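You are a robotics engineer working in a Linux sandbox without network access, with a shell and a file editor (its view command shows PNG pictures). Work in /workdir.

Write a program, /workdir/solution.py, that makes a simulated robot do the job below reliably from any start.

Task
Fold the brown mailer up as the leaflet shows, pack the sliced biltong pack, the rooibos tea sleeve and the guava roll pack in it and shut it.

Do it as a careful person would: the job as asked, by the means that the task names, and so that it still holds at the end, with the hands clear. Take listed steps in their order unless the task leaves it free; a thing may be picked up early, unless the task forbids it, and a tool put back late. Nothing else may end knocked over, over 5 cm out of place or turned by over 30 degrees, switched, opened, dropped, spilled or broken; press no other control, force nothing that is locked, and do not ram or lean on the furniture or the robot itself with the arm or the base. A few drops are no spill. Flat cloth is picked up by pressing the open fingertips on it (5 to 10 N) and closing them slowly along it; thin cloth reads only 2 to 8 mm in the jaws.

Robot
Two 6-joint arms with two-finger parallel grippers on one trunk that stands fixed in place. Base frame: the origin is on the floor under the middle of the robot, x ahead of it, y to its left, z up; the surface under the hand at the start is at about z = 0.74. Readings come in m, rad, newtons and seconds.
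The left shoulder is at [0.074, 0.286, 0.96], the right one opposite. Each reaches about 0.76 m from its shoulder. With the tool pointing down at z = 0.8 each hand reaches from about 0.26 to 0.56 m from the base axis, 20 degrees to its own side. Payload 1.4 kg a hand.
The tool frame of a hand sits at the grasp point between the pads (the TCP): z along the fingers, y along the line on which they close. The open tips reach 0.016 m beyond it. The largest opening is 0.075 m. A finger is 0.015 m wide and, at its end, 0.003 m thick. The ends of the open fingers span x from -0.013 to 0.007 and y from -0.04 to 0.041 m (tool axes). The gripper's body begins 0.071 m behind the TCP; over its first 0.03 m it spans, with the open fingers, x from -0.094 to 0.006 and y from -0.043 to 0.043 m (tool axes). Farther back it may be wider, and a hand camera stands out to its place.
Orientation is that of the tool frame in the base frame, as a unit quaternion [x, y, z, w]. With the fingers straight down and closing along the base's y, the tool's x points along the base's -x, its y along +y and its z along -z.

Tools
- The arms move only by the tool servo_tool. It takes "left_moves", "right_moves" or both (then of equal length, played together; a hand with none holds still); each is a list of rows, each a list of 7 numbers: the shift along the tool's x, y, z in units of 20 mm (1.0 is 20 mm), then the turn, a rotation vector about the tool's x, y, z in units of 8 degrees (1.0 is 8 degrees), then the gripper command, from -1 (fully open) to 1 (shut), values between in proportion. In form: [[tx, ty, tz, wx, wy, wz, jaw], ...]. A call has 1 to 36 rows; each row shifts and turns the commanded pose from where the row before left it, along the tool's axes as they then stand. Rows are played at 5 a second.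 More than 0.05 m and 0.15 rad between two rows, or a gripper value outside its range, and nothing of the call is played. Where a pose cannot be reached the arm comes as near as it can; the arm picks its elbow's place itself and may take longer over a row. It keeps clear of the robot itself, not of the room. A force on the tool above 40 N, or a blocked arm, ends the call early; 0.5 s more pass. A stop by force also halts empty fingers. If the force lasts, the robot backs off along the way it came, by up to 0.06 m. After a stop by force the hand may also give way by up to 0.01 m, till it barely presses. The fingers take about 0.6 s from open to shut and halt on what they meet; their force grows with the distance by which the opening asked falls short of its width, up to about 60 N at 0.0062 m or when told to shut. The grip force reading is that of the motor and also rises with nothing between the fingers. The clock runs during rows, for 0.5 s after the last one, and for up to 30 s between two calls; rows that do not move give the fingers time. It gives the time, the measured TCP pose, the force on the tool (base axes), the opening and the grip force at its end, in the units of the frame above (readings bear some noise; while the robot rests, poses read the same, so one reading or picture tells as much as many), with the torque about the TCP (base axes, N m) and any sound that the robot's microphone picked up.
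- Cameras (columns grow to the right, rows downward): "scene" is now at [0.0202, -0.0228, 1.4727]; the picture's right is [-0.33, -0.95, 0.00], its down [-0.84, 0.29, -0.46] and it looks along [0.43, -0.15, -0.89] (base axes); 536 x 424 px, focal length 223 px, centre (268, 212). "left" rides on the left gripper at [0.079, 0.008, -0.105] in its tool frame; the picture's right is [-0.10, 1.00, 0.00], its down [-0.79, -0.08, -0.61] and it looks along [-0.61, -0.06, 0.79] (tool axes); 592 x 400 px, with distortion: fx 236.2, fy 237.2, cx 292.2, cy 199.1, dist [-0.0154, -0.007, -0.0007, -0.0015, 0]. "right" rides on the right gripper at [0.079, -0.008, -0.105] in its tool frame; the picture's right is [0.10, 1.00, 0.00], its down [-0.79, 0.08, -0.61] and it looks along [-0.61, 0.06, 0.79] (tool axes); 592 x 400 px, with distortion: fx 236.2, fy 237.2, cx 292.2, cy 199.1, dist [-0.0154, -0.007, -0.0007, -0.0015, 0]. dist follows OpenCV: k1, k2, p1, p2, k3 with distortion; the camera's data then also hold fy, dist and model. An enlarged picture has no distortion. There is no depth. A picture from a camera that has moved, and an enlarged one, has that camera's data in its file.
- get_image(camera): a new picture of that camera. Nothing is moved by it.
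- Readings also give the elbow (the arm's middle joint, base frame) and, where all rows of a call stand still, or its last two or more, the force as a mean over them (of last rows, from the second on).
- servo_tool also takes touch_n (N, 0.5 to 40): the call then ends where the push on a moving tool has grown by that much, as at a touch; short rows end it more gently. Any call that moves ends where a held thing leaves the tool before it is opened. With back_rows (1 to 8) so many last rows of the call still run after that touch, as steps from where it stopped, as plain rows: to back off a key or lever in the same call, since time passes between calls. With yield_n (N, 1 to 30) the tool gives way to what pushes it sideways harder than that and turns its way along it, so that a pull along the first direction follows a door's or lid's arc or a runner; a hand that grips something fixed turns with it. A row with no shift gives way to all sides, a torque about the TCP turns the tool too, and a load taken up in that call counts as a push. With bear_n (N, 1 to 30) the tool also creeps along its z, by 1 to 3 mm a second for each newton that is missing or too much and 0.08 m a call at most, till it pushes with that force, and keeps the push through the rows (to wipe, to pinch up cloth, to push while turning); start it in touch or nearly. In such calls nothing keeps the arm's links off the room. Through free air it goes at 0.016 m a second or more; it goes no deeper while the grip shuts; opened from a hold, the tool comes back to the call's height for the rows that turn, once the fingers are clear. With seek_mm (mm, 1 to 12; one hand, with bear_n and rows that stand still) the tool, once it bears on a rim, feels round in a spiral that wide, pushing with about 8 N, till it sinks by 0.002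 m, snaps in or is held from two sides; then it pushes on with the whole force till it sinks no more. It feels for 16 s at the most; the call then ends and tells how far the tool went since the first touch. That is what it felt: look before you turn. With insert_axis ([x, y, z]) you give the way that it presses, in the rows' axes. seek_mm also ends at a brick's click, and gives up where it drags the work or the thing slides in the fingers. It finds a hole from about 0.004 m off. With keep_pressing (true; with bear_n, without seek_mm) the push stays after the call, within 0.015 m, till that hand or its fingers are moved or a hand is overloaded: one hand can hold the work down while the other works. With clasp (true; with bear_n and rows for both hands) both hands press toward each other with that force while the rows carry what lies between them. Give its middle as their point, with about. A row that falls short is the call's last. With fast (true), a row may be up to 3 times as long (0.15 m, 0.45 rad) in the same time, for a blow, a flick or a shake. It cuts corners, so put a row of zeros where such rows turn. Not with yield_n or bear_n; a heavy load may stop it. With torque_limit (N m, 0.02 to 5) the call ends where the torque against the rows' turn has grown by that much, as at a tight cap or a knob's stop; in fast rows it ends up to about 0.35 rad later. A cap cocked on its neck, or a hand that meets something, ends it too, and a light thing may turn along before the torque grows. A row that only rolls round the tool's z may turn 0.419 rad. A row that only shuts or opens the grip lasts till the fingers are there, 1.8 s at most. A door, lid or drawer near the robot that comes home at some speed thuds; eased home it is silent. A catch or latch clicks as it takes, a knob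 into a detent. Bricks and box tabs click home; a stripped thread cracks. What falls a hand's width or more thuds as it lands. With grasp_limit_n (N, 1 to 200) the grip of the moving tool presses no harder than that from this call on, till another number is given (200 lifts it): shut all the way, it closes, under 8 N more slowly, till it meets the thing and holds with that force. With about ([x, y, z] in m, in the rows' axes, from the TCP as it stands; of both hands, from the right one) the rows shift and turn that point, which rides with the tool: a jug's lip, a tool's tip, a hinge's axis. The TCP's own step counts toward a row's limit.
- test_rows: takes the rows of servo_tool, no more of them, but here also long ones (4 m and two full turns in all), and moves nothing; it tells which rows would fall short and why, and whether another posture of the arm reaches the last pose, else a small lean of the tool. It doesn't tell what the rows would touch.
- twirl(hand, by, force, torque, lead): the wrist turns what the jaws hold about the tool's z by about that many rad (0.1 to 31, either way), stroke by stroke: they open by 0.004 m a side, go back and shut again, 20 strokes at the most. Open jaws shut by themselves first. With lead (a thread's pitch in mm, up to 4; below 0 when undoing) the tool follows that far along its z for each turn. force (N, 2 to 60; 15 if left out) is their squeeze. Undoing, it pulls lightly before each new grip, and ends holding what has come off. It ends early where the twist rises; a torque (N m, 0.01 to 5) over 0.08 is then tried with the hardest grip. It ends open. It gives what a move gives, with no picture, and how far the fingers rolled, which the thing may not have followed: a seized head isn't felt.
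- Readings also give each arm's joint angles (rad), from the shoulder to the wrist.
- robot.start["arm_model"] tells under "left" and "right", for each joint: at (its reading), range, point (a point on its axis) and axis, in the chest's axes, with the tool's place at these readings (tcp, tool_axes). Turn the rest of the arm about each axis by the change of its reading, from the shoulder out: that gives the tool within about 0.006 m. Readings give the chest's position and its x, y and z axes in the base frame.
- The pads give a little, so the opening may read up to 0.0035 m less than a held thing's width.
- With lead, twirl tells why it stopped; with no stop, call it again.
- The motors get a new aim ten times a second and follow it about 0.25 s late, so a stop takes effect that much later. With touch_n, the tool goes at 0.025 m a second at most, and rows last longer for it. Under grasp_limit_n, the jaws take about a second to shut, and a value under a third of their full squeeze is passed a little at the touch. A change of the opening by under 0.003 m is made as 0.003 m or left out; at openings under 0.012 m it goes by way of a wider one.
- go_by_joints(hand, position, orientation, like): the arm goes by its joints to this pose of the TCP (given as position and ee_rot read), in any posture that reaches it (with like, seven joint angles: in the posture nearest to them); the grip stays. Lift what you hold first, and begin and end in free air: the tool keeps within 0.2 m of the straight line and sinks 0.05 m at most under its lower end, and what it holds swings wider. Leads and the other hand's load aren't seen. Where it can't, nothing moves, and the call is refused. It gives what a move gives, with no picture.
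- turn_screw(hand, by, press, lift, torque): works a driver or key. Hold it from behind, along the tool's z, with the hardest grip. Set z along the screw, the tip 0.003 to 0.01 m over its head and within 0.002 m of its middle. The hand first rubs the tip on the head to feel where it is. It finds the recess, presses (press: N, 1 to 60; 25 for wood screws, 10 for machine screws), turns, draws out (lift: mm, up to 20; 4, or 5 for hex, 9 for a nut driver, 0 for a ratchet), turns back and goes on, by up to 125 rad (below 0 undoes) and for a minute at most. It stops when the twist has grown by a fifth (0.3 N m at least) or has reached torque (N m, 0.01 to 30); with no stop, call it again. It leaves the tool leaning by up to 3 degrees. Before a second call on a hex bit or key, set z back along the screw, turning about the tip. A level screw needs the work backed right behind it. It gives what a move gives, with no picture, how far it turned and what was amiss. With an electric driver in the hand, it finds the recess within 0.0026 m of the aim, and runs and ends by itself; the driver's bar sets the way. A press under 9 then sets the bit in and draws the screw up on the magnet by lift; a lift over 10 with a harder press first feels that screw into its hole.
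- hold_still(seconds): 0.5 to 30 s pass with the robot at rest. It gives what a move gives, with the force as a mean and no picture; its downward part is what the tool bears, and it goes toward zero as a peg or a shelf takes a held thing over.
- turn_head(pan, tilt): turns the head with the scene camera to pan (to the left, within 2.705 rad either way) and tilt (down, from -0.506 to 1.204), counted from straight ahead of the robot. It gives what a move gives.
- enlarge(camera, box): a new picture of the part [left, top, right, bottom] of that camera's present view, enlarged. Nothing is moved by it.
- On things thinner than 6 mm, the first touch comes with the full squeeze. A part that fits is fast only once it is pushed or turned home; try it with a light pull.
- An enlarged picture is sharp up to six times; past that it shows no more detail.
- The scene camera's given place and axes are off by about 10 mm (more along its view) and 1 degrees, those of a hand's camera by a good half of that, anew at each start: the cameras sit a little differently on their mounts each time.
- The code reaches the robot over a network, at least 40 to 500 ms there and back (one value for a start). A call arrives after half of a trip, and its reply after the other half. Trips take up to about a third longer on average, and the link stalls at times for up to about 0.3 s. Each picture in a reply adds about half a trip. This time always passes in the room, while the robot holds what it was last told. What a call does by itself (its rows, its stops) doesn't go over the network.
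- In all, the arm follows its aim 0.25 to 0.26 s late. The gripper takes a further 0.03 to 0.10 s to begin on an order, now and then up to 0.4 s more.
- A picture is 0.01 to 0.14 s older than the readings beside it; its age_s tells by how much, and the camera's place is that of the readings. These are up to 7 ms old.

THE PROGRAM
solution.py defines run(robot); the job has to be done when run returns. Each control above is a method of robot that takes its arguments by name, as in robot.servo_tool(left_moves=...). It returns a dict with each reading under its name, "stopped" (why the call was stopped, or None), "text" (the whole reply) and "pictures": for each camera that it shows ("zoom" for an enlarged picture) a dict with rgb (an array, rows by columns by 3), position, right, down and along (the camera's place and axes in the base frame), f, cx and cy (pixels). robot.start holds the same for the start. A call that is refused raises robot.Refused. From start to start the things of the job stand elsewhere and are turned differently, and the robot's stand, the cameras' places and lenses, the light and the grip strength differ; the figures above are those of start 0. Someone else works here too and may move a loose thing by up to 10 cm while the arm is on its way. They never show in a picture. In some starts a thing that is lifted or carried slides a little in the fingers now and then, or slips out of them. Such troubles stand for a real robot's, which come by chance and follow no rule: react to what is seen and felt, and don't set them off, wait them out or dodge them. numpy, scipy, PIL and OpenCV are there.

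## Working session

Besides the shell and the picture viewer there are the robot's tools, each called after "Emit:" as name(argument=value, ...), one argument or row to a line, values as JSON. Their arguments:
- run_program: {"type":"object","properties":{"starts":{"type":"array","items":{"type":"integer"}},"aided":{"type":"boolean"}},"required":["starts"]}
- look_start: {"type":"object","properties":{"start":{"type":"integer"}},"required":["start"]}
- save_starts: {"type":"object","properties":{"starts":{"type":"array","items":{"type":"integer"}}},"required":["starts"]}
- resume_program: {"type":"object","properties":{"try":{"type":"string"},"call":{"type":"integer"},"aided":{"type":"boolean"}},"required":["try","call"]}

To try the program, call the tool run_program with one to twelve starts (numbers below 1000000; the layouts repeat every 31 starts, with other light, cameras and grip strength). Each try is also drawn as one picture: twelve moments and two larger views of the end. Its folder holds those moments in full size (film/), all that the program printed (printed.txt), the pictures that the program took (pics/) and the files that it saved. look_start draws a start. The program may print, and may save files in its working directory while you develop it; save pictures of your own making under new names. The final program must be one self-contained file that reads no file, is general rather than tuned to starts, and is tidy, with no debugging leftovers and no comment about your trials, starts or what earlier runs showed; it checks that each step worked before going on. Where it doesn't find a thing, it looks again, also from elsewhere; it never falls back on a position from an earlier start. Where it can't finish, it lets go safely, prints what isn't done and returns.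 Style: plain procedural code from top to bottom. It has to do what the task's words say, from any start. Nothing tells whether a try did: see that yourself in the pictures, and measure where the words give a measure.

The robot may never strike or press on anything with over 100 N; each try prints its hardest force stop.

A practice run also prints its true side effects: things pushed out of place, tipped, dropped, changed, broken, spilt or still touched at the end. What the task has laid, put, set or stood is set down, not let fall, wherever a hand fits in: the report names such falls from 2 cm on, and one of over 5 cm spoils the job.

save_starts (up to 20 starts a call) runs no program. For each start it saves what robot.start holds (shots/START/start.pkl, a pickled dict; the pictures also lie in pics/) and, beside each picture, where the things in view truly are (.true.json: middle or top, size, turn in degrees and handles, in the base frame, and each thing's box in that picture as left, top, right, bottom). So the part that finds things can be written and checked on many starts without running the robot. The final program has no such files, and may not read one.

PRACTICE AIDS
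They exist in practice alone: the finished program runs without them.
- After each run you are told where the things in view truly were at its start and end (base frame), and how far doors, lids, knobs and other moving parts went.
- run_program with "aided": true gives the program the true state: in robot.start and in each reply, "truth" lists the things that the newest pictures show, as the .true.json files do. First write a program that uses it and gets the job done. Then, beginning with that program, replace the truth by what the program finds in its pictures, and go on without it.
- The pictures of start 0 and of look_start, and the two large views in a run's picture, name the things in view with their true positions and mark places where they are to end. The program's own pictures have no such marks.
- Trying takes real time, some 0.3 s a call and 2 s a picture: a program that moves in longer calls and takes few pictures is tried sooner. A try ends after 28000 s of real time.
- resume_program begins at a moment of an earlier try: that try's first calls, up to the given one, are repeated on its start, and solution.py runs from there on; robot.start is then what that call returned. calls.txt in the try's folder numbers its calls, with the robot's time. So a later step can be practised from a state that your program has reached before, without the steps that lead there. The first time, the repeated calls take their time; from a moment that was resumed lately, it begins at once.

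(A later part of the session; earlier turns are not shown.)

```bash
cd /workdir && python dev/sum.py 098; cat src/f_pack.py; for s in 4 23 29; do echo == $s; tail -n 25 runs/098_start$s/log.txt | cut -c1-220; done
```

```text
098_start21 DONE {'dragged': 2, 'flat': 2, 'loose': 2} IK 3 BAD 3 bare [0.021, 0.063] ['![182] (right hand): the held thing left the tool; the commanded pose ', '![187] (right hand): the held thing left the tool; the commanded pose ']
098_start23 ['GIVE UP the rooibos tea sleeve could not be packed'] {'dragged': 2, 'down': 2, 'flat': 2, 'gripped': 2, 'over': 1, 'gave up': 1} IK 0 BAD 0 bare [0.124, 0.329] ['![183] (right hand): the held thing left the tool; the commanded pose ', '![201] (left hand): the held thing left the tool; the commanded pose i']
098_start24 DONE {'dragged': 2, 'flat': 2} IK 0 BAD 2 bare [0.034, 0.09] ['![178] (right hand): the held thing left the tool; the commanded pose ', '![194] (left hand): the held thing left the tool; the commanded pose i']
098_start25 DONE {'dragged': 4, 'flat': 2, 'loose': 1, 'gripped': 1} IK 1 BAD 5 bare [0.034, 0.039] ['![197] (left hand): the held thing left the tool; the commanded pose i', '![244] (right hand): the held thing left the tool; the commanded pose ', '![306] (right hand): the held thing left the tool; the commanded pose ']
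098_start26 DONE {'dragged': 2, 'flat': 2} IK 3 BAD 3 bare [0.038, 0.045] ['![188] (right hand): the held thing left the tool; the commanded pose ', '![301] (right hand): the held thing left the tool; the commanded pose ']
098_start27 DONE {'dragged': 7, 'flat': 2, 'loose': 1} IK 0 BAD 3 bare [0.047, 0.08] ['![197] (right hand): the held thing left the tool; the commanded pose ', '![216] (left hand): the held thing left the tool; the commanded pose i', '![309] (right hand): the held thing left the tool; the commanded pose ']
098_start29 ['GIVE UP the rooibos tea sleeve could not be seen from above'] {'dragged': 1, 'flat': 2, 'loose': 1, 'gave up': 1} IK 3 BAD 0 bare [0.024, 0.036] ['![172] (right hand): the held thing left the tool; the commanded pose ', '![178] (right hand): the held thing left the tool; the commanded pose ']
098_start30 DONE {'dragged': 3, 'flat': 2} IK 1 BAD 2 bare [0.033, 0.086] ['![194] (right hand): the held thing left the tool; the commanded pose ', '![210] (left hand): the held thing left the tool; the commanded pose i', '![308] (right hand): the held thing left the tool; the commanded pose ']
098_start4 ['GIVE UP the guava roll pack could not be seen from above'] {'dragged': 6, 'flat': 2, 'gave up': 1} IK 5 BAD 0 bare [0.028, 0.744] ['![187] (right hand): the held thing left the tool; the commanded pose ']
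098_start5 DONE {'dragged': 6, 'flat': 2, 'slid': 1, 'loose': 3} IK 1 BAD 2 bare [0.034, 0.055] ['![198] (right hand): the held thing left the tool; the commanded pose ', '![203] (right hand): the held thing left the tool; the commanded pose ']
098_start6 DONE {'dragged': 6, 'flat': 2, 'slid': 1, 'loose': 3} IK 5 BAD 2 bare [0.022, 0.079] ['![199] (right hand): the held thing left the tool; the commanded pose ', '![205] (right hand): the held thing left the tool; the commanded pose ']


# ---------------------------------------------------------------- packing

def holds(hand, name):
    return abs(read_width(hand) - PACKS[name][1] + 1) < 5


def take_pack(hand, name):
    """Grip a pack by its long sides and lift it; tells whether that has worked."""
    ready = grasp_at(hand, job['spots'][name])
    move({hand: [eased(ready, up=30), ready]}, 60)
    if (hand_pose(hand) - ready[0])[2, 3] > 9:
        return False
    job['held'] = hand, name
    move({hand: [eased(settle(hand, ready), width=0)] * 8}, 60, grasp_limit_n=15); T('gripped', [hand]); PK()
    return holds(hand, name) and carry(hand, name, [eased(ready, up=30, width=0)], 60)


def carry(hand, name, way, speed, **options):
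    return move({hand: way}, speed, again=False, **options) and holds(hand, name)


def in_box(hand, x, z, width=0.0, down=0.0):
    """A hand with a pack over the box, x out from its middle; it leans to the front to keep the wrist off the lid."""
    frame = box_frame(the_box()) @ pose((SIDE[hand] * x, 9, 0), turn(10, 0, 0))
    return on_pack(frame, outward(hand), z, width, down)


def lay_in(hand, name, height):
    """Carry the held pack over the side of the box and set it down at that height; tells whether it got there."""
    if not carry(hand, name, [in_box(hand, 290, 38)], 150, by_joints=True):
        return False
    look()
    if not carry(hand, name, [in_box(hand, x, z) for x, z in ((210, 38), (200, 102), (0, 102), (0, height + 18))], 80):
        return False
    T('over', [hand]); PK()
    move({hand: [in_box(hand, 0, height + 7, down=4)] * 2 + [in_box(hand, 0, height + 6)]}, 40); T('down', [hand]); PK()
    if miss_at_box(hand)[2] > 18:
        return False
    loose = PACKS[name][1] + 8
    move({hand: [in_box(hand, 0, height + 6, loose)] * 4 + [in_box(hand, 0, 105, loose)]}, 80); T('out', [hand]); PK()
    job['held'] = None
    return True


def put_back():
    """Set a pack that is still in a hand down where it was taken from."""
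    if job['held'] and holds(*job['held']):
        hand, name = job['held']
        resting = grasp_at(hand, job['spots'][name], 0, 3)
        go_to({hand: resting}, 110)
        move({hand: [eased(resting, up=20), resting]}, 60)
        move({hand: [eased(resting, width=75)] * 3 + [eased(resting, 55, width=75)]}, 60)
    job['held'] = None


def lies_in_box(hand, name, height):
    """Whether the hand, from over the box, sees a pack on top of what was there."""
    move({hand: [above(here(hand), 110), in_box(hand, 0, 110, 62)]}, 100)
    length, width, thickness = PACKS[name]
    top = apply(box_frame(the_box()), [(x * length, y * width + 5, height + thickness)
                                       for x in np.linspace(-0.4, 0.4, 17) for y in np.linspace(-0.4, 0.4, 9)])
    share = np.nanmean(seen(keep(photo(hand), 'in'), OWN_COLOUR[name], top))
    D('  in box', name[:7], round(share, 2))
    move({hand: [in_box(hand, 290, 120, 75)]}, 150)
    return share > 0.35


def pack_one(name, height):
    """Lay a pack in the box, on what reaches up to that height; tells whether it lies there."""
    put_aside([name], 170)
    hand = look_down(name, grasp_at)
    if not (take_pack(hand, name) and lay_in(hand, name, height)):
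        put_back()
        move({hand: [eased(here(hand), width=75)] * 3 + [above(eased(here(hand), width=75), 60)]}, 60)
        if seen_on_table([name]):
            return False
    return lies_in_box(hand, name, height)


def pack():
    height = THICK
    for name in PACKS:
        insist(lambda: pack_one(name, height), f'the {name} could not be packed')
        del job['spots'][name]
        height += PACKS[name][2]
== 4
  obs[251] s ok 329/713 cam[-0.   0.6 -0.  -0.   0.  -0. ] box[  0.4 -14.5   2.7] 
  look [] card 585 bare 0.009
  obs[252] s ok 1033/1250 cam[ 0. -0.  0.  0. -0. -0.] box[-0.6 -0.9  0.3] 
  ERR  [-9.3  7.6  0.5] Ri:90/86
  IK [253] right -6.6 [57.2 68.8 25.8 67.9 -3.1 31.2]
  ![253] None ['right hand out of reach, approached as far as the arm can: row 34 (row 34: the arm would meet the other arm; short by 0.018 m and 0.052 rad)']
  IK [254] right -6.2 [56.3 67.3 25.8 76.6 -2.9 32. ]
  ![255] None ['right hand out of reach, approached as far as the arm can: row 1 (row 1: the arm would meet the other arm; short by 0.019 m and 0.052 rad)']
survey {'guava r': (0.35, None)}
  IK [281] right -7.3 [57.3 67.9 25.8 68.8 -3.2 31.1]
  in box guava r 0.0
  look_down guava r 0.2 [ 505.8 -295.9   59.9] [103.9 182.3  18.6]
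survey {'guava r': (np.float64(0.41), array([ 350.2, -596.8,   13.8]))}
  look_down guava r 0.34 [ 360.1 -563.3  142. ] [  9.9  33.5 128.2]
survey {'guava r': (np.float64(0.41), array([541. , 669.2,   2.3]))}
  IK [328] left -33.4 [ 37.3  74.2  25.9  70.8  -5.5 -35.2]
  look_down guava r 0.11 [414.2 676.6  -0.7] [-126.8    7.4   -3. ]
  IK [330] left -9.7 [ 37.3  65.6  25.9  86.5  -5.5 -35.2]
survey {'guava r': (np.float64(0.37), array([ 352.7, -593.6,   10.9]))}
  look_down guava r 0.33 [ 352.6 -578.8  143. ] [ -0.1  14.9 132.1]
survey {'guava r': (np.float64(0.39), array([549.4, 665.7,  -3.7]))}
GIVE UP the guava roll pack could not be seen from above
[371] gave up (434,-495,-114.9) front=91 back=89 Lo=90 Lt=88 Li=91 Lfe=90 Lbe=90 Ro=90 Rt=93 Ri=87 Rfe=90 Rbe=90
[373] end (434,-495,-114.9) front=91 back=89 Lo=90 Lt=88 Li=91 Lfe=90 Lbe=90 Ro=90 Rt=93 Ri=87 Rfe=90 Rbe=90
      sli[-0.3  5.4 11. ] -1/0 roo[170.6 -11.1   9. ] -6/0 gua[46.3 -9.4 57. ] -21/31
== 23
   find_box (np.float32(0.80113596), np.int64(480), np.int64(-30), np.float64(-86.66982766475135))
  obs[277] s ok 330/706 cam[ 0.1  0.1  0.   0.   0.  -0. ] box[-4.8  1.8  1. ] 
  look [] card 550 bare 0.001
  obs[278] s ok 1001/1476 cam[ 0.1 -0.   0.   0.   0.  -0. ] box[ 0.2  0.6 -0.1] 
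  ERR  [-8.5 -0.6 -0. ] Li:90/86
[279] over (484,-27,-85.6) front=90 back=89 Lo=90 Lt=94 Li=86 Lfe=90 Lbe=90 Ro=90 Rt=87 Ri=93 Rfe=90 Rbe=90 | r tip[ 3.6 10.2 73.9] e[-5.8 14.9 36.3] F[ 2.4 -4.1  0. ] w53.5
      sli[-1.5  7.1 11. ] -1/0 roo[12.5 19.1 81. ] -0/15 gua[ 378.1 -235.5    8. ] 9/0
[280] down (484,-27,-85.6) front=90 back=89 Lo=90 Lt=94 Li=86 Lfe=90 Lbe=90 Ro=90 Rt=87 Ri=93 Rfe=90 Rbe=90 | r tip[ 3.7 12.2 56.5] e[-5.7 15.  30.7] F[ 0.5 -0.6 -1.2] w53.5
      sli[-1.5  7.1 11. ] -1/0 roo[13.6 21.  61. ] -0/15 gua[ 378.1 -235.5    8. ] 9/0
survey {'rooibos': (np.float64(0.95), array([ 330.5, -514.4,   49.4]))}
  look_down rooibos 0.96 [ 330.3 -514.4   50.4] [-0.1  0.1  0.9]
[294] gripped (487,-29,-85.0) front=90 back=89 Lo=90 Lt=94 Li=86 Lfe=90 Lbe=90 Ro=90 Rt=87 Ri=93 Rfe=90 Rbe=90 | r tip[ 459.5 -191.2    2.3] e[-16.6  12.7  -0.1] F[ 0.  -0.9  5.5] w53.5
      sli[-2.5  6.2 11. ] -1/0 roo[ 470.3 -188.7    9. ] -45/0 gua[ 373.3 -242.5    8. ] 8/0
  look [] card 544 bare 0.007
  obs[297] s ok 1049/1446 cam[ 0. -0.  0.  0.  0. -0.] box[ 2.6 -1.5  0.9] 
  ERR  [-9.  -0.  -0.3] Li:90/86
[298] over (487,-29,-84.7) front=90 back=89 Lo=90 Lt=94 Li=86 Lfe=90 Lbe=90 Ro=90 Rt=87 Ri=93 Rfe=90 Rbe=90 | r tip[ 1.9 10.7 77. ] e[-6.7 15.6 39.3] F[-0.4 -0.9  0.8] w53.5
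      sli[-2.4  6.3 11. ] -1/0 roo[10.8 19.1 83. ] -0/15 gua[ 371.8 -244.7    8. ] 8/0
[299] down (487,-29,-84.7) front=90 back=89 Lo=90 Lt=94 Li=86 Lfe=90 Lbe=90 Ro=90 Rt=87 Ri=93 Rfe=90 Rbe=90 | r tip[ 4.4 11.1 56. ] e[-4.4 14.2 30.3] F[ 0.3  0.8 -2. ] w53.5
      sli[-2.4  6.3 11. ] -1/0 roo[13.9 19.8 60. ] -0/14 gua[ 371.8 -244.7    8. ] 8/0
survey {'rooibos': (np.float64(0.95), array([ 326.7, -515.4,   49.9]))}
GIVE UP the rooibos tea sleeve could not be packed
[308] gave up (486,-29,-84.0) front=90 back=89 Lo=90 Lt=94 Li=86 Lfe=90 Lbe=90 Ro=90 Rt=87 Ri=93 Rfe=90 Rbe=90
[310] end (486,-29,-84.4) front=90 back=89 Lo=90 Lt=94 Li=86 Lfe=90 Lbe=90 Ro=90 Rt=87 Ri=93 Rfe=90 Rbe=90
      sli[-2.3  7.3 11. ] -2/0 roo[ 471.5 -193.5    9. ] -46/0 gua[ 371.  -245.1    8. ] 7/0
== 29
  look_down sliced  1.0 [525.1 446.6  99.3] [-3.2  5.3  0.6]
[207] gripped (405,1,-89.8) front=91 back=89 Lo=90 Lt=91 Li=89 Lfe=90 Lbe=90 Ro=90 Rt=93 Ri=86 Rfe=90 Rbe=90 | l tip[-435.9  122.7    1.1] e[-0.4 -0.6 -0.9] F[ 1.9 -1.6  1.6] w55.9
      sli[-456.6  122.5    8. ] 10/0 roo[372.4 109.8   9. ] 61/0 gua[407.9 -35.4   8. ] 27/0
  look [] card 668 bare 0.002
  obs[210] s ok 1261/1540 cam[-0.  0.  0. -0. -0.  0.] box[ 0.1 -0.   0. ] 
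  ERR  [-3.9 -5.4 -0.2] 
[211] over (405,1,-89.8) front=90 back=89 Lo=90 Lt=91 Li=89 Lfe=90 Lbe=90 Ro=90 Rt=93 Ri=86 Rfe=90 Rbe=90 | l tip[-5.9 -1.7 20.6] e[-1.5 -3.   0.2] F[ 0.8  0.1 -0.1] w55.9
      sli[ 1.  1. 26.] -0/9 roo[372.4 109.7   9. ] 61/0 gua[407.9 -35.5   8. ] 27/0
[212] down (403,1,-89.5) front=90 back=90 Lo=90 Lt=90 Li=89 Lfe=90 Lbe=90 Ro=90 Rt=93 Ri=86 Rfe=90 Rbe=90 | l tip[-4.1  4.1 13.5] e[ 0.3 -1.5  4.8] F[ 0.5 -0.1 -1.6] w55.9
      sli[ 2.1  8.  18. ] -1/9 roo[373.  109.6   9. ] 60/0 gua[407.7 -35.8   8. ] 26/0
[213] out (403,1,-89.4) front=90 back=90 Lo=90 Lt=90 Li=89 Lfe=90 Lbe=90 Ro=90 Rt=93 Ri=86 Rfe=90 Rbe=90 | l tip[ -5.7 -10.1 101.2] e[-1.   1.1 -2.2] F[-0.2  1.5 -2.1] w63.7
      sli[ 2.1  9.  11. ] -1/0 roo[373.2 109.1   9. ] 60/0 gua[407.6 -36.3   8. ] 26/0
  in box sliced  0.79
  look_down rooibos 0 None None
survey {'rooibos': (np.float64(0.99), array([ 507.3, -374.2,  150.5]))}
  look_down rooibos 0 None None
survey {'rooibos': (np.float64(0.99), array([ 507.2, -374.4,  150.9]))}
  look_down rooibos 0 None None
survey {'rooibos': (np.float64(0.99), array([ 507.4, -374.4,  150.8]))}
  look_down rooibos 0.72 [ 486.9 -372.6  150.3] [-20.4   1.8  -0.5]
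GIVE UP the rooibos tea sleeve could not be seen from above
[239] gave up (403,1,-89.6) front=90 back=90 Lo=90 Lt=90 Li=89 Lfe=90 Lbe=90 Ro=90 Rt=93 Ri=86 Rfe=90 Rbe=90
  IK [241] right -3.5 [ -7.4  50.2  37.7  91.4  -2.9 -21.2]
[241] end (403,1,-89.0) front=90 back=90 Lo=90 Lt=90 Li=89 Lfe=90 Lbe=90 Ro=90 Rt=93 Ri=86 Rfe=90 Rbe=90
      sli[ 2.2  9.  11. ] -1/0 roo[373.9 106.5   9. ] 60/0 gua[407.4 -39.1   8. ] 26/0
```

```bash
cd /workdir && cat src/dd_aside.py; cat src/cc_find.py
```

```text
# ---------------------------------------------------------------- clearing the work place

PITCH = 10


def seen_on_table(names):
    """Look over the table, with the arms in one place after another; tells whether all these packs were found."""
    best = {name: (0.35, None) for name in names}
    for posture in LOOKOUTS:
        stand_back(posture=posture, height=130)
        for hand in HANDS:
            side = [(x, -SIDE[hand] * y, 0) for x in (170, 730) for y in (40, 680)]
            for view in (close_up(side), photo(hand)):
                for name in names:
                    best[name] = max(best[name], find_pack(view, name), key=lambda found: found[0])
        if all(score > 0.7 for score, _ in best.values()):
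            break
    job['spots'].update({name: spot for name, (_, spot) in best.items() if spot is not None})
    D('survey', {n[:7]: (round(s, 2), p) for n, (s, p) in best.items()})
    return all(spot is not None for _, spot in best.values())


def survey(names):
    insist(lambda: seen_on_table(names), 'not found: ' + ' or '.join(names), 2)


def nearer_hand(spot):
    return 'left' if spot[1] > 0 else 'right'


def look_down(name, pose_for):
    """Hover over a pack till the hand's camera sees it where it was thought to lie; gives the hand."""
    for _ in range(4):
        spot = job['spots'][name]
        hand = nearer_hand(spot)
        go_to({hand: eased(pose_for(hand, spot), 55, width=75)}, 60)
        score, found = find_pack(keep(photo(hand), 'pk'), name)
        D('  look_down', name[:7], round(score, 2), found, None if found is None else found - spot)
        if score < 0.35 or np.linalg.norm((found - spot)[:2]) > 140:
            survey([name])
            continue
        job['spots'][name] = found
        if np.linalg.norm((found - spot)[:2]) < 20 and abs(wrap((found - spot)[2], 180)) < 15:
            return hand
    raise GiveUp(f'the {name} could not be seen from above')


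def on_pack(frame, camera, height, width=0.0, down=0.0):
    """Fingers on either long side of a pack that lies along the camera's bearing, at the origin of a frame."""
    toward = vec(cos(camera), sin(camera), 0)
    return aim(10 * toward + vec(0, 0, height), -PITCH * toward, camera, width, push=(0, 0, -down), frame=frame)


def ease_of(hand, waypoint):
    """How far a pose, and the way down to it, keep from the joints' limits and from the robot's body."""
    rooms = [min(room, q[2] - 45) for q, room in (joints_for(hand, eased(waypoint, back)[0]) for back in (0, 55))]
    return min(*rooms, (apply(waypoint[0], (100, 0, -130))[0] - 170) / 3, (waypoint[0][0, 3] - 200) / 3)


def grasp_at(hand, spot, width=75, down=0.0):
    """The easier of the two ways to take a pack at a spot."""
    return max((on_pack(pose((*spot[:2], 0)), camera, 2, width, down) for camera in (spot[2], spot[2] + 180)),
               key=lambda waypoint: ease_of(hand, waypoint))


def pack_rim(name, spot):
    length, width, _ = PACKS[name]
    return apply(spot_frame(spot), rim_of([mirrored([(length / 2, -width / 2), (length / 2, width / 2)])], 12)[0])


def gap_to_others(name, points):
    """How near points come to the other packs on the table."""
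    gaps = [np.linalg.norm(np.maximum(abs(apply(np.linalg.inv(spot_frame(spot)), points)[..., :2])
                                      - vec(*PACKS[other][:2]) / 2, 0), axis=-1).min(-1)
            for other, spot in job['spots'].items() if other != name]
    return np.min(gaps + [np.full(points.shape[:-2], 1000)], axis=0)


def lies_well(name, spot, clear, margin=0):
    """Whether a pack at this spot is that far to the side of the work place, and easy to take."""
    rim, hand = pack_rim(name, spot), nearer_hand(spot)
    return (abs(rim[:, 1] - job['place']['y']).min() > clear + margin and abs(spot[1]) < 540 - margin
            and gap_to_others(name, rim) > 22 + margin and ease_of(hand, grasp_at(hand, spot)) > 10 + margin / 3)


def gaps_on_way(name, shift):
    """How near a pack comes to the others at ten points of a straight slide."""
    return gap_to_others(name, pack_rim(name, job['spots'][name]) + np.linspace(0.1, 1, 10)[:, None, None] * shift)


def better_spot(name, clear):
    """The nearest spot at which a pack would lie well, if possible with a free way to it and room to spare."""
    spot = job['spots'][name]
    shifts = [vec(x, np.sign(spot[1]) * y, spot[2]) - spot for x in range(260, 560, 10) for y in range(200, 530, 10)]
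    costs = [np.linalg.norm(shift) + 600 * np.mean(gaps_on_way(name, shift) < 6) for shift in shifts]
    for _, i, margin in sorted((cost + extra, i, margin) for i, cost in enumerate(costs)
                               for margin, extra in ((18, 0), (9, 150))):
        if lies_well(name, spot + shifts[i], clear, margin):
            return spot + shifts[i]
    raise GiveUp(f'there is no room for the {name}')


def on_top_of(hand, spot, camera, height=17, push=(0, 0, 0)):
    """Shut fingertips on the middle of a pack."""
    out = spot[:2] - shoulder(hand)[:2]
    lean = np.interp(np.linalg.norm(out), (250, 360, 440, 520, 600), (0, 10, 18, 30, 42))
    return aim((*spot[:2], height), lean * unit(out), camera, push=push)


def easy_bearing(hand, spots):
    """A bearing of the camera with which a hand can press on all these spots."""
    return max(range(60, 301, 15), key=lambda camera: np.mean(
        [min(ease_of(hand, on_top_of(hand, spot, camera)), 25) for spot in spots]) - abs(camera - 180) / 100)


def about_to_press(hand, spot):
    return on_top_of(hand, spot, easy_bearing(hand, [spot]))


def slide_pack(name, clear):
    """Press on a pack and slide it to a better spot."""
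    hand = look_down(name, about_to_press)
    start, end = job['spots'][name], better_spot(name, clear)
    way = unit(end - start)
    spots = np.linspace(start, end + 6 * way, 5)
    camera = easy_bearing(hand, spots)
    move({hand: [on_top_of(hand, start, camera, height) for height in (45, 26)]}, 70)
    height = 17 + bear_on(hand, on_top_of(hand, start, camera, push=(0, 0, -6)))
    D('  slide', name[:7], start, end, camera, round(height, 1))
    move({hand: [on_top_of(hand, spot, camera, height - 1, 3 * way - (0, 0, 6)) for spot in spots]
          + [on_top_of(hand, spots[-1], camera, height + up, (0, 0, -down)) for up, down in ((0, 5), (0, 0), (25, 0))]}, 70)
    brushed = gaps_on_way(name, end - start).min() < 8
    job['spots'][name] = end
    for other in [name] + [other for other in job['spots'] if brushed and other != name]:
        look_down(other, about_to_press)


def put_aside(names, clear):
    """Slide packs till each lies that far to the side of the work place, and is easy to take."""
    for _ in range(4 * len(names)):
        amiss = [name for name in names if not lies_well(name, job['spots'][name], clear)]
        if not amiss:
            return
        slide_pack(max(amiss, key=lambda name: abs(job['spots'][name][1])), clear)
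    raise GiveUp('the packs could not be moved out of the way')


# ---------------------------------------------------------------- finding things

PACKS = {'sliced biltong pack': (140, 56, 17), 'rooibos tea sleeve': (125, 54, 18), 'guava roll pack': (115, 44, 17)}
OWN_COLOUR = dict(zip(PACKS, ('black', 'red', 'red')))
CELL = 6
GRID = np.stack(np.meshgrid(np.arange(60, 960, CELL), np.arange(-810, 810, CELL), [0], indexing='ij'), -1)[:, :, 0]


def from_above(view, colour, height=0):
    return np.nan_to_num(seen(view, colour, GRID + vec(0, 0, height))).astype(np.float32)


def spot_frame(spot):
    return pose((spot[0], spot[1], 0), turn(0, 0, spot[2]))


def find_box(view, box, yaws):
    """Search a view for a box of this shape, turned in any of these ways; gives its place, or None."""
    fit = from_above(view, 'card') - from_above(view, 'blue')
    eye = camera_pose(view, job['mean'])[:3, 3]
    best = (0,)
    for yaw in yaws:
        shape = np.zeros((141, 141), np.uint8)
        for corners in outlines({**box, 'yaw': yaw}):
            shadow = eye + (corners - eye) * eye[2] / (eye[2] - corners[:, 2:]) - (box['x'], box['y'], 0)
            cv2.fillPoly(shape, [np.round((shadow[:, 1::-1] / CELL + 70) * 16).astype(np.int32)], 1, shift=4)
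        ring = cv2.dilate(shape, np.ones((9, 9))) - shape
        scores = cv2.filter2D(fit, -1, (shape / shape.sum() - ring / ring.sum()) / 2, borderType=cv2.BORDER_CONSTANT)
        best = max(best, (scores.max(), *GRID.reshape(-1, 3)[scores.argmax(), :2], yaw))
    D('   find_box', best)
    return dict(zip(('x', 'y', 'yaw'), best[1:])) if best[0] > 0.3 else None


def coverage(view, box):
    """The areas of card and of bare table (mm2) that a view shows within a box's outline."""
    camera = camera_pose(view, job['mean'])
    mask, table = np.zeros((2, *view['light'].shape), np.uint8)
    for corners in outlines(box):
        paint(mask, view, camera, corners, 1)
    paint(table, view, camera, np.array([vec(x, y, 0) for y, x in mirrored([(650, 220), (650, 740)])]), 1)
    pixel = (np.linalg.norm(camera[:3, 3] - box_frame(box)[:3, 3]) / view['lens'][0, 0]) ** 2
    return vec(*[(view[colour] * mask * table).sum() * pixel for colour in ('card', 'blue')])


def side_scores(view, name, spots, reach):
    """For each spot (x, y, yaw) and each side of a pack there, how well that side parts its colour from the ground."""
    length, width, height = PACKS[name]
    steps = np.linspace(-0.4, 0.4, 5)
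    rim = np.r_[steps * length + 0.5j * width, steps * 1j * width + length / 2]
    normals = np.repeat([1j, 1, -1j, -1], 5)
    heading = np.exp(1j * np.radians(spots[:, 2:]))
    rim, normals = spots[:, :1] + 1j * spots[:, 1:2] + np.r_[rim, -rim] * heading, normals * heading
    eye = camera_pose(view, job['mean'])[:2, 3] @ (1, 1j)
    heights = height * (((eye - rim) / normals).real < 0)
    scores = 0
    for offset in (0.5 * reach, reach):
        inner, outer = (np.stack([p.real, p.imag, heights], -1) for p in (rim - offset * normals, rim + offset * normals))
        on_table = (1 - seen(view, 'blue', inner)) * seen(view, 'blue', outer)
        ground = 0.65 * (1 - seen(view, 'red', outer)) if OWN_COLOUR[name] == 'red' else 0.4 * seen(view, 'card', outer)
        scores = scores + np.nan_to_num(np.maximum(on_table, seen(view, OWN_COLOUR[name], inner) * ground)) / 2
    return scores.reshape(-1, 4, 5).mean(2)


def has_colours(name, share):
    """Whether a patch may be the top of the named pack; share gives how much of a colour it has."""
    if OWN_COLOUR[name] == 'red':
        return (share('blue') < 0.2) & (share('red') > 0.55)
    return (share('blue') < 0.2) & (share('black') > 0.15) & (share('card') > 0.08) & (share('red') < 0.25)


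def looks_like(view, name, spot):
    """Whether what lies at a spot is the named pack; of the red ones, only the rooibos has white print."""
    length, width, height = PACKS[name]
    top = apply(spot_frame(spot), [(x * length, y * width, height) for x in np.linspace(-0.4, 0.4, 33)
                                   for y in np.linspace(-0.33, 0.33, 11)])
    if not has_colours(name, lambda colour: np.nan_to_num(seen(view, colour, top)).mean()):
        return False
    if OWN_COLOUR[name] != 'red':
        return True
    top = top[seen(view, 'red', top) > 0.5]
    redness = seen(view, 'redness', top)
    mottled = np.percentile(redness, 85) > 1.18 * np.percentile(redness, 45)
    white_print = -np.corrcoef(redness, seen(view, 'light', top))[0, 1] if mottled else 0
    return white_print > 0.75 if 'rooibos' in name else white_print < 0.6


def find_pack(view, name):
    """Search a view for a pack lying on the table; gives how well it fits and its spot (x, y, yaw)."""
    likely = has_colours(name, lambda colour: cv2.blur(from_above(view, colour, PACKS[name][2]), (7, 7)))
    likely &= (GRID[..., 0] < 730) & (abs(GRID[..., 1]) < 700)
    spots = np.array([(x, y, yaw) for x, y, _ in GRID[likely] for yaw in range(0, 180, 10)], float).reshape(-1, 3)
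    fits = side_scores(view, name, spots, 9).sum(1)
    around = np.stack(np.meshgrid(*[np.arange(-3, 4)] * 3), -1).reshape(-1, 3)
    for _ in range(3):
        if not fits.any():
            break
        spot = spots[fits.argmax()]
        fits[np.linalg.norm((spots - spot)[:, :2], axis=1) < 45] = 0
        for step, reach in ((2, 6), (1, 4), (0.6, 3)):
            scores = side_scores(view, name, spot + step * around, reach).mean(1)
            spot = spot + step * around[scores > scores.max() - 0.02].mean(0)
        if looks_like(view, name, spot):
            return np.sort(side_scores(view, name, spot[None], 9)[0]) @ (0.25, 0.5, 0.25, 0), spot
    return 0, None
```

```bash
cd /workdir && cat src/b_motion.py; cat src/h_run.py
```

```text
# ---------------------------------------------------------------- moving

STIFFNESS = vec(80, 80, 80, 13, 10, 10)
FRICTION = vec(0.15, 0.65, 0.45, 0.35, 0.35, 0.3)
NO_PUSH = np.zeros(6)


def call(name, **arguments):
    reply = getattr(job['robot'], name)(**arguments)
    if 'left_position' in reply:
        job['reply'] = reply
    return reply


def read_pose(hand):
    reply = job['reply']
    return pose(room_point(reply[hand + '_position']), Rotation.from_quat(reply[hand + '_ee_rot']).as_matrix())


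def read_joints(hand):
    return inverse(hand, read_pose(hand))[0]


def read_width(hand):
    return job['reply'][hand + '_width'] * 1000


def hand_pose(hand):
    return true_pose(hand, read_joints(hand))


def take_over(hand, frame=None):
    """Go on from where the arm now is, or from a pose that it is about to be sent to."""
    frame = read_pose(hand) if frame is None else frame
    q = inverse(hand, frame)[0]
    width = job[hand]['width'] if hand in job else read_width(hand)
    job[hand] = {'sent': frame, 'q': q, 'aim': q, 'drag': np.zeros(6), 'width': width, 'push': NO_PUSH}


def send_outright(hand):
    """Give an arm its pose as a whole: rows count from the robot's own aim, which a stop leaves unknown."""
    frame = job[hand]['sent']
    try:
        stopped = call('go_by_joints', hand=hand, position=((frame[:3, 3] + (0, 0, TABLE_HEIGHT)) / 1000).tolist(),
                       orientation=Rotation.from_matrix(frame[:3, :3]).as_quat().tolist(),
                       like=job['reply'][hand + '_joint angles'])['stopped']
    except job['robot'].Refused as refusal:
        D('  refused', refusal)
        stopped = True
    if stopped:
        D('  outright stopped', stopped)
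        take_over(hand)
    else:
        job['astray'].discard(hand)


def stretches(hand, way, by_joints):
    """The stretches of a way, each as (start, end) with a pose or joint angles, an opening and a push."""
    arm = job[hand]
    places = [(arm['q'] if by_joints else true_pose(hand, arm['q']), arm['width'], arm['push'])]
    for frame, width, push in way:
        places.append((joints_for(hand, frame)[0] if by_joints else frame, width, push))
    return list(zip(places, places[1:]))


def between(hand, start, end, part):
    """Joint readings, opening and push part way along a stretch."""
    if start[0].ndim == 1:
        q = start[0] + (end[0] - start[0]) * part
    else:
        q = joints_for(hand, nudged(start[0], change_of(start[0], end[0]) * part))[0]
    q = np.clip(q, JOINT_LOW + 1, JOINT_HIGH - 1)
    return q, start[1] + (end[1] - start[1]) * part, start[2] + (end[2] - start[2]) * part


def rows_needed(hand, start, end, speed):
    frames = [forward(hand, between(hand, start, end, part)[0]) for part in (0, 0.25, 0.5, 0.75, 1)]
    changes = np.array([change_of(a, b) for a, b in zip(frames, frames[1:])])
    length = max(np.linalg.norm(changes[:, :3], axis=1).sum() + 2 * np.linalg.norm(end[2] - start[2]),
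                 2.5 * np.linalg.norm(changes[:, 3:], axis=1).sum())
    touching = end[2].any() and not start[2].any()
    return max(1, int(np.ceil(length * 5 / (min(speed, 40) if touching else speed))))


def next_state(hand, arm, q, width, push):
    """The pose to send so that the soft, sticky joints come to q and push with that force (N) and moment (N m)."""
    aim = q.copy()
    if push.any():
        slopes = jacobian(hand, q)
        aim += np.degrees((np.degrees(slopes[:3].T @ push[:3] / 1000) + slopes[3:].T @ push[3:]) / STIFFNESS)
    drag = np.clip(arm['drag'] + (aim - arm['aim']) / 0.1, -1, 1)
    sent = forward(hand, np.clip(aim + FRICTION * drag, JOINT_LOW, JOINT_HIGH))
    return {'sent': sent, 'q': q, 'aim': aim, 'drag': drag, 'width': width, 'push': push}


def move(ways, speed=100, by_joints=False, again=True, **options):
    """Take each hand through its list of (pose, opening, push), all hands in step, at about speed mm/s.

    Tells whether they got through; after a stop by force the rest is tried once more, slowly.
    """
    for hand in sorted(job['astray']):
        send_outright(hand)
    count = max(map(len, ways.values()))
    ways = {hand: way + way[-1:] * (count - len(way)) for hand, way in ways.items()}
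    parts = {hand: stretches(hand, way, by_joints) for hand, way in ways.items()}
    states, heading_for = [{hand: job[hand] for hand in ways}], [0]
    for i in range(count):
        n = max(rows_needed(hand, *parts[hand][i], speed) for hand in ways)
        for k in range(n):
            last = states[-1]
            state = {hand: next_state(hand, last[hand], *between(hand, *parts[hand][i], (k + 1) / n)) for hand in ways}
            changes = {hand: change_of(last[hand]['sent'], state[hand]['sent']) for hand in ways}
            size = max(max(np.linalg.norm(c[:3]) / 48, np.linalg.norm(c[3:]) / 8.3) for c in changes.values())
            pieces = max(1, int(np.ceil(size / (3 if speed > 110 else 1))))
            states += [{hand: {**state[hand], 'sent': nudged(last[hand]['sent'], changes[hand] * (j + 1) / pieces)}
                        for hand in ways} for j in range(pieces)]
            heading_for += [i] * pieces
    for first in range(0, len(states) - 1, 36):
        if not play(states[first:first + 37], {**options, 'fast': True} if speed > 110 else options):
            stopped = job['reply']['stopped'] or ''
            row = re.search(r'in row (\d+)', stopped)
            slid_off = 'left the tool' in stopped and not job['held']
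            if not (row and (again or slid_off)):
                return False
            rest = heading_for[min(first + int(row.group(1)), len(states) - 1)]
            return move({hand: way[rest:] for hand, way in ways.items()}, min(speed / 2, 60), by_joints, False, **options)
    return True


def play(states, options):
    """Send the rows that lead through these states of the arms; tells whether all of them were played."""
    rows = {hand + '_moves': [] for hand in states[0]}
    for old, new in zip(states, states[1:]):
        for hand in new:
            change, back = change_of(old[hand]['sent'], new[hand]['sent']), old[hand]['sent'][:3, :3].T
            jaw = np.clip(1 - 2 * new[hand]['width'] / 75, -1, 1)
            rows[hand + '_moves'].append(np.r_[back @ change[:3] / 20, back @ change[3:] / 8, jaw].tolist())
    reply = call('servo_tool', **rows, **options)
    job['clicks'] += reply['text'].count('click')
    job.update(states[-1])
    if reply['stopped']:
        job['astray'] = set(HANDS)
        for hand in states[0]:
            take_over(hand)
        return False
    shortfalls = re.findall(r'(left|right) hand out of reach\D*(\d+).*?short by ([\d.]+) m', reply['text'])
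    for hand, row, short in shortfalls:
        old, new = states[int(row) - 1], states[int(row)]
        change = change_of(old[hand]['sent'], new[hand]['sent'])
        part = max(0, 1 - 1000 * float(short) / max(np.linalg.norm(change[:3]), 1))
        job.update({other: new[other] for other in new if other not in [entry[0] for entry in shortfalls]})
        job[hand] = {**new[hand], 'sent': nudged(old[hand]['sent'], change * part)}
        job['astray'].add(hand)
    return not shortfalls


def aim(point, lean, camera, width=0.0, finger=0, push=(0, 0, 0), frame=np.eye(4)):
    """A waypoint that puts the fingertips at a point of some frame.

    The fingers lean from straight down by the vector lean (degrees, toward x and y), and the camera's side
    of the hand faces the bearing camera.  With finger 1 or -1, the point is for that finger's pad.
    """
    axes = turn(lean[1], -lean[0], 0) @ turn(0, 0, camera + 180) @ FLIP
    tool = pose(point, axes) @ pose((0, -finger * width / 2, -16))
    return frame @ tool, float(width), np.r_[frame[:3, :3] @ vec(*push), 0, 0, 0]


# ---------------------------------------------------------------- the job

def get_ready():
    wake_up()
    insist(calibrate, 'the hands could not be located in the pictures', 3); T('start')


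def clear_work_place():
    note_obstacles()
    survey(list(PACKS))
    put_aside(list(PACKS), 325); PK()


def place_blank():
    stand_back()
    locate_blank()
    lay_square()
    look(); T('square')


def stand_down():
    """Set down what is held, let go of the mailer and take both hands clear."""
    put_back()
    loose = {hand: eased(here(hand), width=max(30, job[hand]['width'])) for hand in HANDS}
    move({hand: [waypoint] * 3 + [eased(waypoint, 70)] for hand, waypoint in loose.items()}, 60)
    stand_back(height=200)


STEPS = (('finding the mailer', get_ready),
         ('clearing the work place', clear_work_place),
         ('laying the mailer square', place_blank),
         ('folding the back ears', start_creases),
         ('raising the front wall', raise_front_wall),
         ('folding the front ears', fold_front_ears),
         ('raising the back wall', raise_back_wall),
         ('locking the sides', fold_sides),
         ('packing', pack),
         ("folding the lid's wings and flap", fold_lid),
         ('shutting the lid', shut_lid))


def run(robot):
    job.clear()
    job.update(robot=robot, reply=robot.start, astray=set(), clicks=0, spots={}, held=None)
    first_belief()
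    for hand in HANDS:
        take_over(hand)
    for done, (_, step) in enumerate(STEPS):
        try:
            step()
        except (GiveUp, robot.Refused) as trouble:
            stand_down()
            print(f'Stopped: {trouble}.  Not done:', ', '.join(name for name, _ in STEPS[done:]) + '.')
            return
    print('The mailer is folded, packed and shut.')
```

```bash
cd /workdir && for s in 4 23 29; do echo == $s; awk '/checkpoint.*fold_sides/{f=1} f' runs/098_start$s/log.txt | head -n 34 | cut -c1-250 | sed 's/front=.*Rbe=9[0-9]//' ; done; grep -a "checkpoint.*fold_sides" runs/098_start{4,23,29}/log.txt; cat dev/mont.py
```

```text
== 4
== checkpoint 214 fold_sides t=514
  look_down sliced  1.0 [530.6 426.8  32.2] [-6.9  4.3  0.4]
[219] gripped (411,-10,-90.6)  | l tip[-433.4  104.4    2.1] e[-0.7 -2.2  0.1] F[ 1.3 -3.1  1.1] w55.8
      sli[-434.4  127.4    8. ] -57/0 roo[377.6  42.    9. ] 85/0 gua[481.   -0.9   8. ] -49/0
  look [] card 613 bare 0.002
  obs[222] s ok 1084/1468 cam[-0.  -0.1  0.   0.  -0.  -0. ] box[ 0.2 -0.1 -0. ] 
  ERR  [-6.7  7.9 -0.1] Ri:90/86
[223] over (411,-10,-90.5)  | l tip[-18.9  -3.9  19.1] e[-0.9 -2.4 -1.3] F[0.6 0.9 0.1] w55.8
      sli[ 2.  2. 24.] -0/10 roo[377.6  41.5   9. ] 85/0 gua[481.   -1.5   8. ] -49/0
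[224] down (409,-10,-90.3)  | l tip[-20.6  -2.5  11.8] e[-2.5 -5.   3.2] F[0.1 0.2 0.3] w55.8
      sli[-0.  3. 16.] -1/9 roo[377.8  42.2   9. ] 84/0 gua[481.   -1.3   8. ] -50/0
[225] out (408,-10,-90.1)  | l tip[-19.5 -14.  100.3] e[-1.5 -1.  -3.1] F[ 0.4  0.7 -2.1] w63.8
      sli[ 2.  7. 11.] -1/0 roo[377.9  41.6   9. ] 84/0 gua[481.   -2.2   8. ] -50/0
  in box sliced  0.92
  look_down rooibos 0.92 [ 444.1 -375.4   -5.1] [   0.6    4.9 -178.8]
[233] gripped (408,-10,-90.0)  | r tip[365.2  24.5   2.2] e[ 0.6 -1.7  0.2] F[1.4 1.  3.2] w53.0
      sli[ 2.  7. 11.] -1/0 roo[380.  41.   9.] 84/0 gua[481.  -3.   8.] -50/0
  look [] card 570 bare 0.028
  obs[236] s ok 1061/1512 cam[-0. -0.  0.  0. -0. -0.] box[-4.2  0.1  0.5] 
  ERR  [-7.9  8.   0.4] Ri:90/86
[237] over (416,155,-92.0)  | r tip[171.   -9.2  37.7] e[ 3.4 -1.5  0.5] F[ 0.4 -0.3  1.1] w52.8
      sli[ 1.8  7.1 11. ] -2/0 roo[168.1  -0.1  27. ] -1/16 gua[646.   11.6   8. ] -48/0
[238] down (417,157,-92.0)  | r tip[172.4  -7.5  22.3] e[ 2.9 -1.  -3. ] F[ 2.1 -1.  -1.8] w52.8
      sli[ 1.8  7.1 11. ] -1/0 roo[168.1   0.9  14. ] 2/7 gua[648.   10.6   8. ] -48/0
[239] out (417,157,-92.0)  | r tip[171.9 -20.1 100.2] e[ 1.9  0.1 -3.2] F[-0.9  0.9 -1.4] w61.8
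      sli[ 1.8  7.1 11. ] -1/0 roo[168.1   0.9   9. ] 2/0 gua[648.   10.6   8. ] -48/0
  in box rooibos 0.92
  look_down guava r 0.94 [ 401.9 -478.2   41.3] [2.8 4.5 1.6]
[247] gripped (417,157,-92.1)  | r tip[643.6   2.6   2.9] e[1.3 1.3 0.9] F[1.8 1.4 3.8] w43.8
      sli[ 1.7  7.1 11. ] -1/0 roo[168.1   1.3   9. ] 2/0 gua[650.   13.3   8. ] -48/0
  look [] card 158 bare 0.744
   find_box (np.float32(0.5511312), np.int64(408), np.int64(180), np.float64(-94.62308948401312))
  obs[251] s ok 329/713 cam[-0.   0.6 -0.  -0.   0.  -0. ] box[  0.4 -14.5   2.7] 
  look [] card 585 bare 0.009
== 23
== checkpoint 214 fold_sides t=438
  look_down sliced  0.65 [506.7 442.3 108.7] [ 0.2 -2.4 -0.2]
[219] gripped (410,6,-88.9)  | l tip[-442.9  101.3    2.6] e[ 1.  -0.9  0.6] F[ 0.8 -2.9  1.5] w55.8
      sli[-440.9  113.6    9. ] 19/0 roo[522.8 -67.2   9. ] -43/0 gua[ 425.3 -140.3    8. ] 12/0
  look [] card 653 bare 0.003
  obs[222] s ok 1233/1545 cam[-0. -0. -0.  0. -0.  0.] box[ 0.2 -0.2 -0. ] 
  ERR  [-10.1   0.1   0. ] Li:90/86
[223] over (410,6,-88.9)  | l tip[-11.1  -6.8  18.5] e[-0.9 -2.1 -2. ] F[-1.  -1.1  0.8] w55.8
      sli[-1.  2. 24.] -1/10 roo[522.9 -66.7   9. ] -43/0 gua[ 425.5 -139.9    8. ] 12/0
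[224] down (408,7,-88.4)  | l tip[-11.4  -6.   11. ] e[-2.1 -5.2  2.4] F[-1.5 -1.4  0.7] w55.9
      sli[-2.9  3.1 16. ] -2/9 roo[523.3 -69.6   9. ] -44/0 gua[ 425.2 -141.9    8. ] 11/0
[225] out (407,6,-88.6)  | l tip[-11.1 -17.4 101. ] e[-0.8 -1.  -2.3] F[-1.3 -0.5 -2. ] w63.9
      sli[-2.8  6.1 11. ] -1/0 roo[522.5 -67.2   9. ] -43/0 gua[ 424.6 -139.7    8. ] 12/0
  in box sliced  0.8
  look_down rooibos 0.99 [ 342.1 -514.2   48.7] [ 0.9  2.9 -0.2]
[233] gripped (407,6,-88.6)  | r tip[508.1 -68.7   2.5] e[-16.8  14.6   0.1] F[ 1.  -1.7  4.1] w53.5
      sli[-2.8  6.1 11. ] -1/0 roo[521.4 -68.2   9. ] -43/0 gua[ 424.6 -139.7    8. ] 12/0
  look [] card 604 bare 0.025
  obs[236] s ok 1240/1553 cam[ 0. -0.  0.  0. -0.  0.] box[-3.4 -0.2  0.2] 
  ERR  [-10.5  -0.2   0.2] Li:90/86
[237] over (407,6,-88.6)  | r tip[ 1.2 10.6 68.7] e[-8.1 17.3 31. ] F[-0.6 -0.6  0.9] w53.5
      sli[-2.9  6.1 11. ] -1/0 roo[12.5 18.7 74. ] -0/15 gua[ 424.7 -139.4    8. ] 12/0
[238] down (407,6,-88.6)  | r tip[ 1.4 14.3 53.5] e[-7.9 18.9 27.6] F[-0.1 -0.3 -1.5] w53.5
      sli[-2.9  6.1 11. ] -1/0 roo[13.6 22.7 58. ] -0/15 gua[ 424.7 -139.4    8. ] 12/0
survey {'rooibos': (np.float64(0.94), array([ 336.9, -515.8,   48.3]))}
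  look_down rooibos 0.97 [ 337.4 -515.3   49.2] [0.5 0.5 0.9]
[252] gripped (465,-16,-92.0)  Rw=-2 | r tip[ 492.5 -104.3    2.3] e[-17.7  10.8  -0.1] F[ 0.1 -1.7  4.1] w53.4
      sli[-2.2  5.9 11. ] -1/0 roo[ 503.8 -100.5    9. ] -40/0 gua[ 412.3 -172.7    8. ] 15/0
  look [] card 421 bare 0.329
   find_box (np.float32(0.6447854), np.int64(468), np.int64(-18), np.float64(-93.77986356563368))
  obs[256] s ok 332/628 cam[ 0.3  0.2  0.   0.   0.  -0.1] box[-12.1   1.9   1.9] 
  look [] card 575 bare 0.000
  obs[257] s ok 972/1543 cam[ 0.  0. -0. -0.  0. -0.] box[ 0.6 -0.2  0.2] 
  ERR  [-8.5 -0.2 -0.2] Li:90/86
== 29
== checkpoint 202 fold_sides t=426
  look_down sliced  1.0 [525.1 446.6  99.3] [-3.2  5.3  0.6]
[207] gripped (405,1,-89.8)  | l tip[-435.9  122.7    1.1] e[-0.4 -0.6 -0.9] F[ 1.9 -1.6  1.6] w55.9
      sli[-456.6  122.5    8. ] 10/0 roo[372.4 109.8   9. ] 61/0 gua[407.9 -35.4   8. ] 27/0
  look [] card 668 bare 0.002
  obs[210] s ok 1261/1540 cam[-0.  0.  0. -0. -0.  0.] box[ 0.1 -0.   0. ] 
  ERR  [-3.9 -5.4 -0.2] 
[211] over (405,1,-89.8)  | l tip[-5.9 -1.7 20.6] e[-1.5 -3.   0.2] F[ 0.8  0.1 -0.1] w55.9
      sli[ 1.  1. 26.] -0/9 roo[372.4 109.7   9. ] 61/0 gua[407.9 -35.5   8. ] 27/0
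[212] down (403,1,-89.5)  | l tip[-4.1  4.1 13.5] e[ 0.3 -1.5  4.8] F[ 0.5 -0.1 -1.6] w55.9
      sli[ 2.1  8.  18. ] -1/9 roo[373.  109.6   9. ] 60/0 gua[407.7 -35.8   8. ] 26/0
[213] out (403,1,-89.4)  | l tip[ -5.7 -10.1 101.2] e[-1.   1.1 -2.2] F[-0.2  1.5 -2.1] w63.7
      sli[ 2.1  9.  11. ] -1/0 roo[373.2 109.1   9. ] 60/0 gua[407.6 -36.3   8. ] 26/0
  in box sliced  0.79
  look_down rooibos 0 None None
survey {'rooibos': (np.float64(0.99), array([ 507.3, -374.2,  150.5]))}
  look_down rooibos 0 None None
survey {'rooibos': (np.float64(0.99), array([ 507.2, -374.4,  150.9]))}
  look_down rooibos 0 None None
survey {'rooibos': (np.float64(0.99), array([ 507.4, -374.4,  150.8]))}
  look_down rooibos 0.72 [ 486.9 -372.6  150.3] [-20.4   1.8  -0.5]
GIVE UP the rooibos tea sleeve could not be seen from above
[239] gave up (403,1,-89.6) 
  IK [241] right -3.5 [ -7.4  50.2  37.7  91.4  -2.9 -21.2]
[241] end (403,1,-89.0) 
      sli[ 2.2  9.  11. ] -1/0 roo[373.9 106.5   9. ] 60/0 gua[407.4 -39.1   8. ] 26/0
runs/098_start4/log.txt:== checkpoint 214 fold_sides t=514
runs/098_start23/log.txt:== checkpoint 214 fold_sides t=438
runs/098_start29/log.txt:== checkpoint 202 fold_sides t=426
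import sys,glob
from PIL import Image, ImageDraw
# mont.py run cols scale idx...
run=sorted(glob.glob(f'/workdir/runs/{sys.argv[1]}*'))[-1]; cols=int(sys.argv[2]); sc=float(sys.argv[3])
fs=sorted(glob.glob(run+'/pics/*.png'))
if len(sys.argv)>4:
    sel=[]
    for a in sys.argv[4:]:
        if '-' in a:
            lo,hi=a.split('-'); sel+=[f for f in fs if int(lo)<=int(f.split('/')[-1].split('_')[0])<=int(hi)]
        else: sel+=[f for f in fs if int(f.split('/')[-1].split('_')[0])==int(a)]
    fs=sel
ims=[Image.open(f).convert('RGB') for f in fs]
w=int(max(i.width for i in ims)*sc); h=int(max(i.height for i in ims)*sc)
M=Image.new('RGB',(w*cols,h*((len(ims)+cols-1)//cols)))
for k,(f,i) in enumerate(zip(fs,ims)):
    i=i.resize((int(i.width*sc),int(i.height*sc)),Image.LANCZOS); ImageDraw.Draw(i).text((3,3),f.split('/')[-1][:-4],fill=(255,255,0))
    M.paste(i,(k%cols*w,k//cols*h))
M.save('/workdir/pics/m.png'); print(M.size,len(ims))
```

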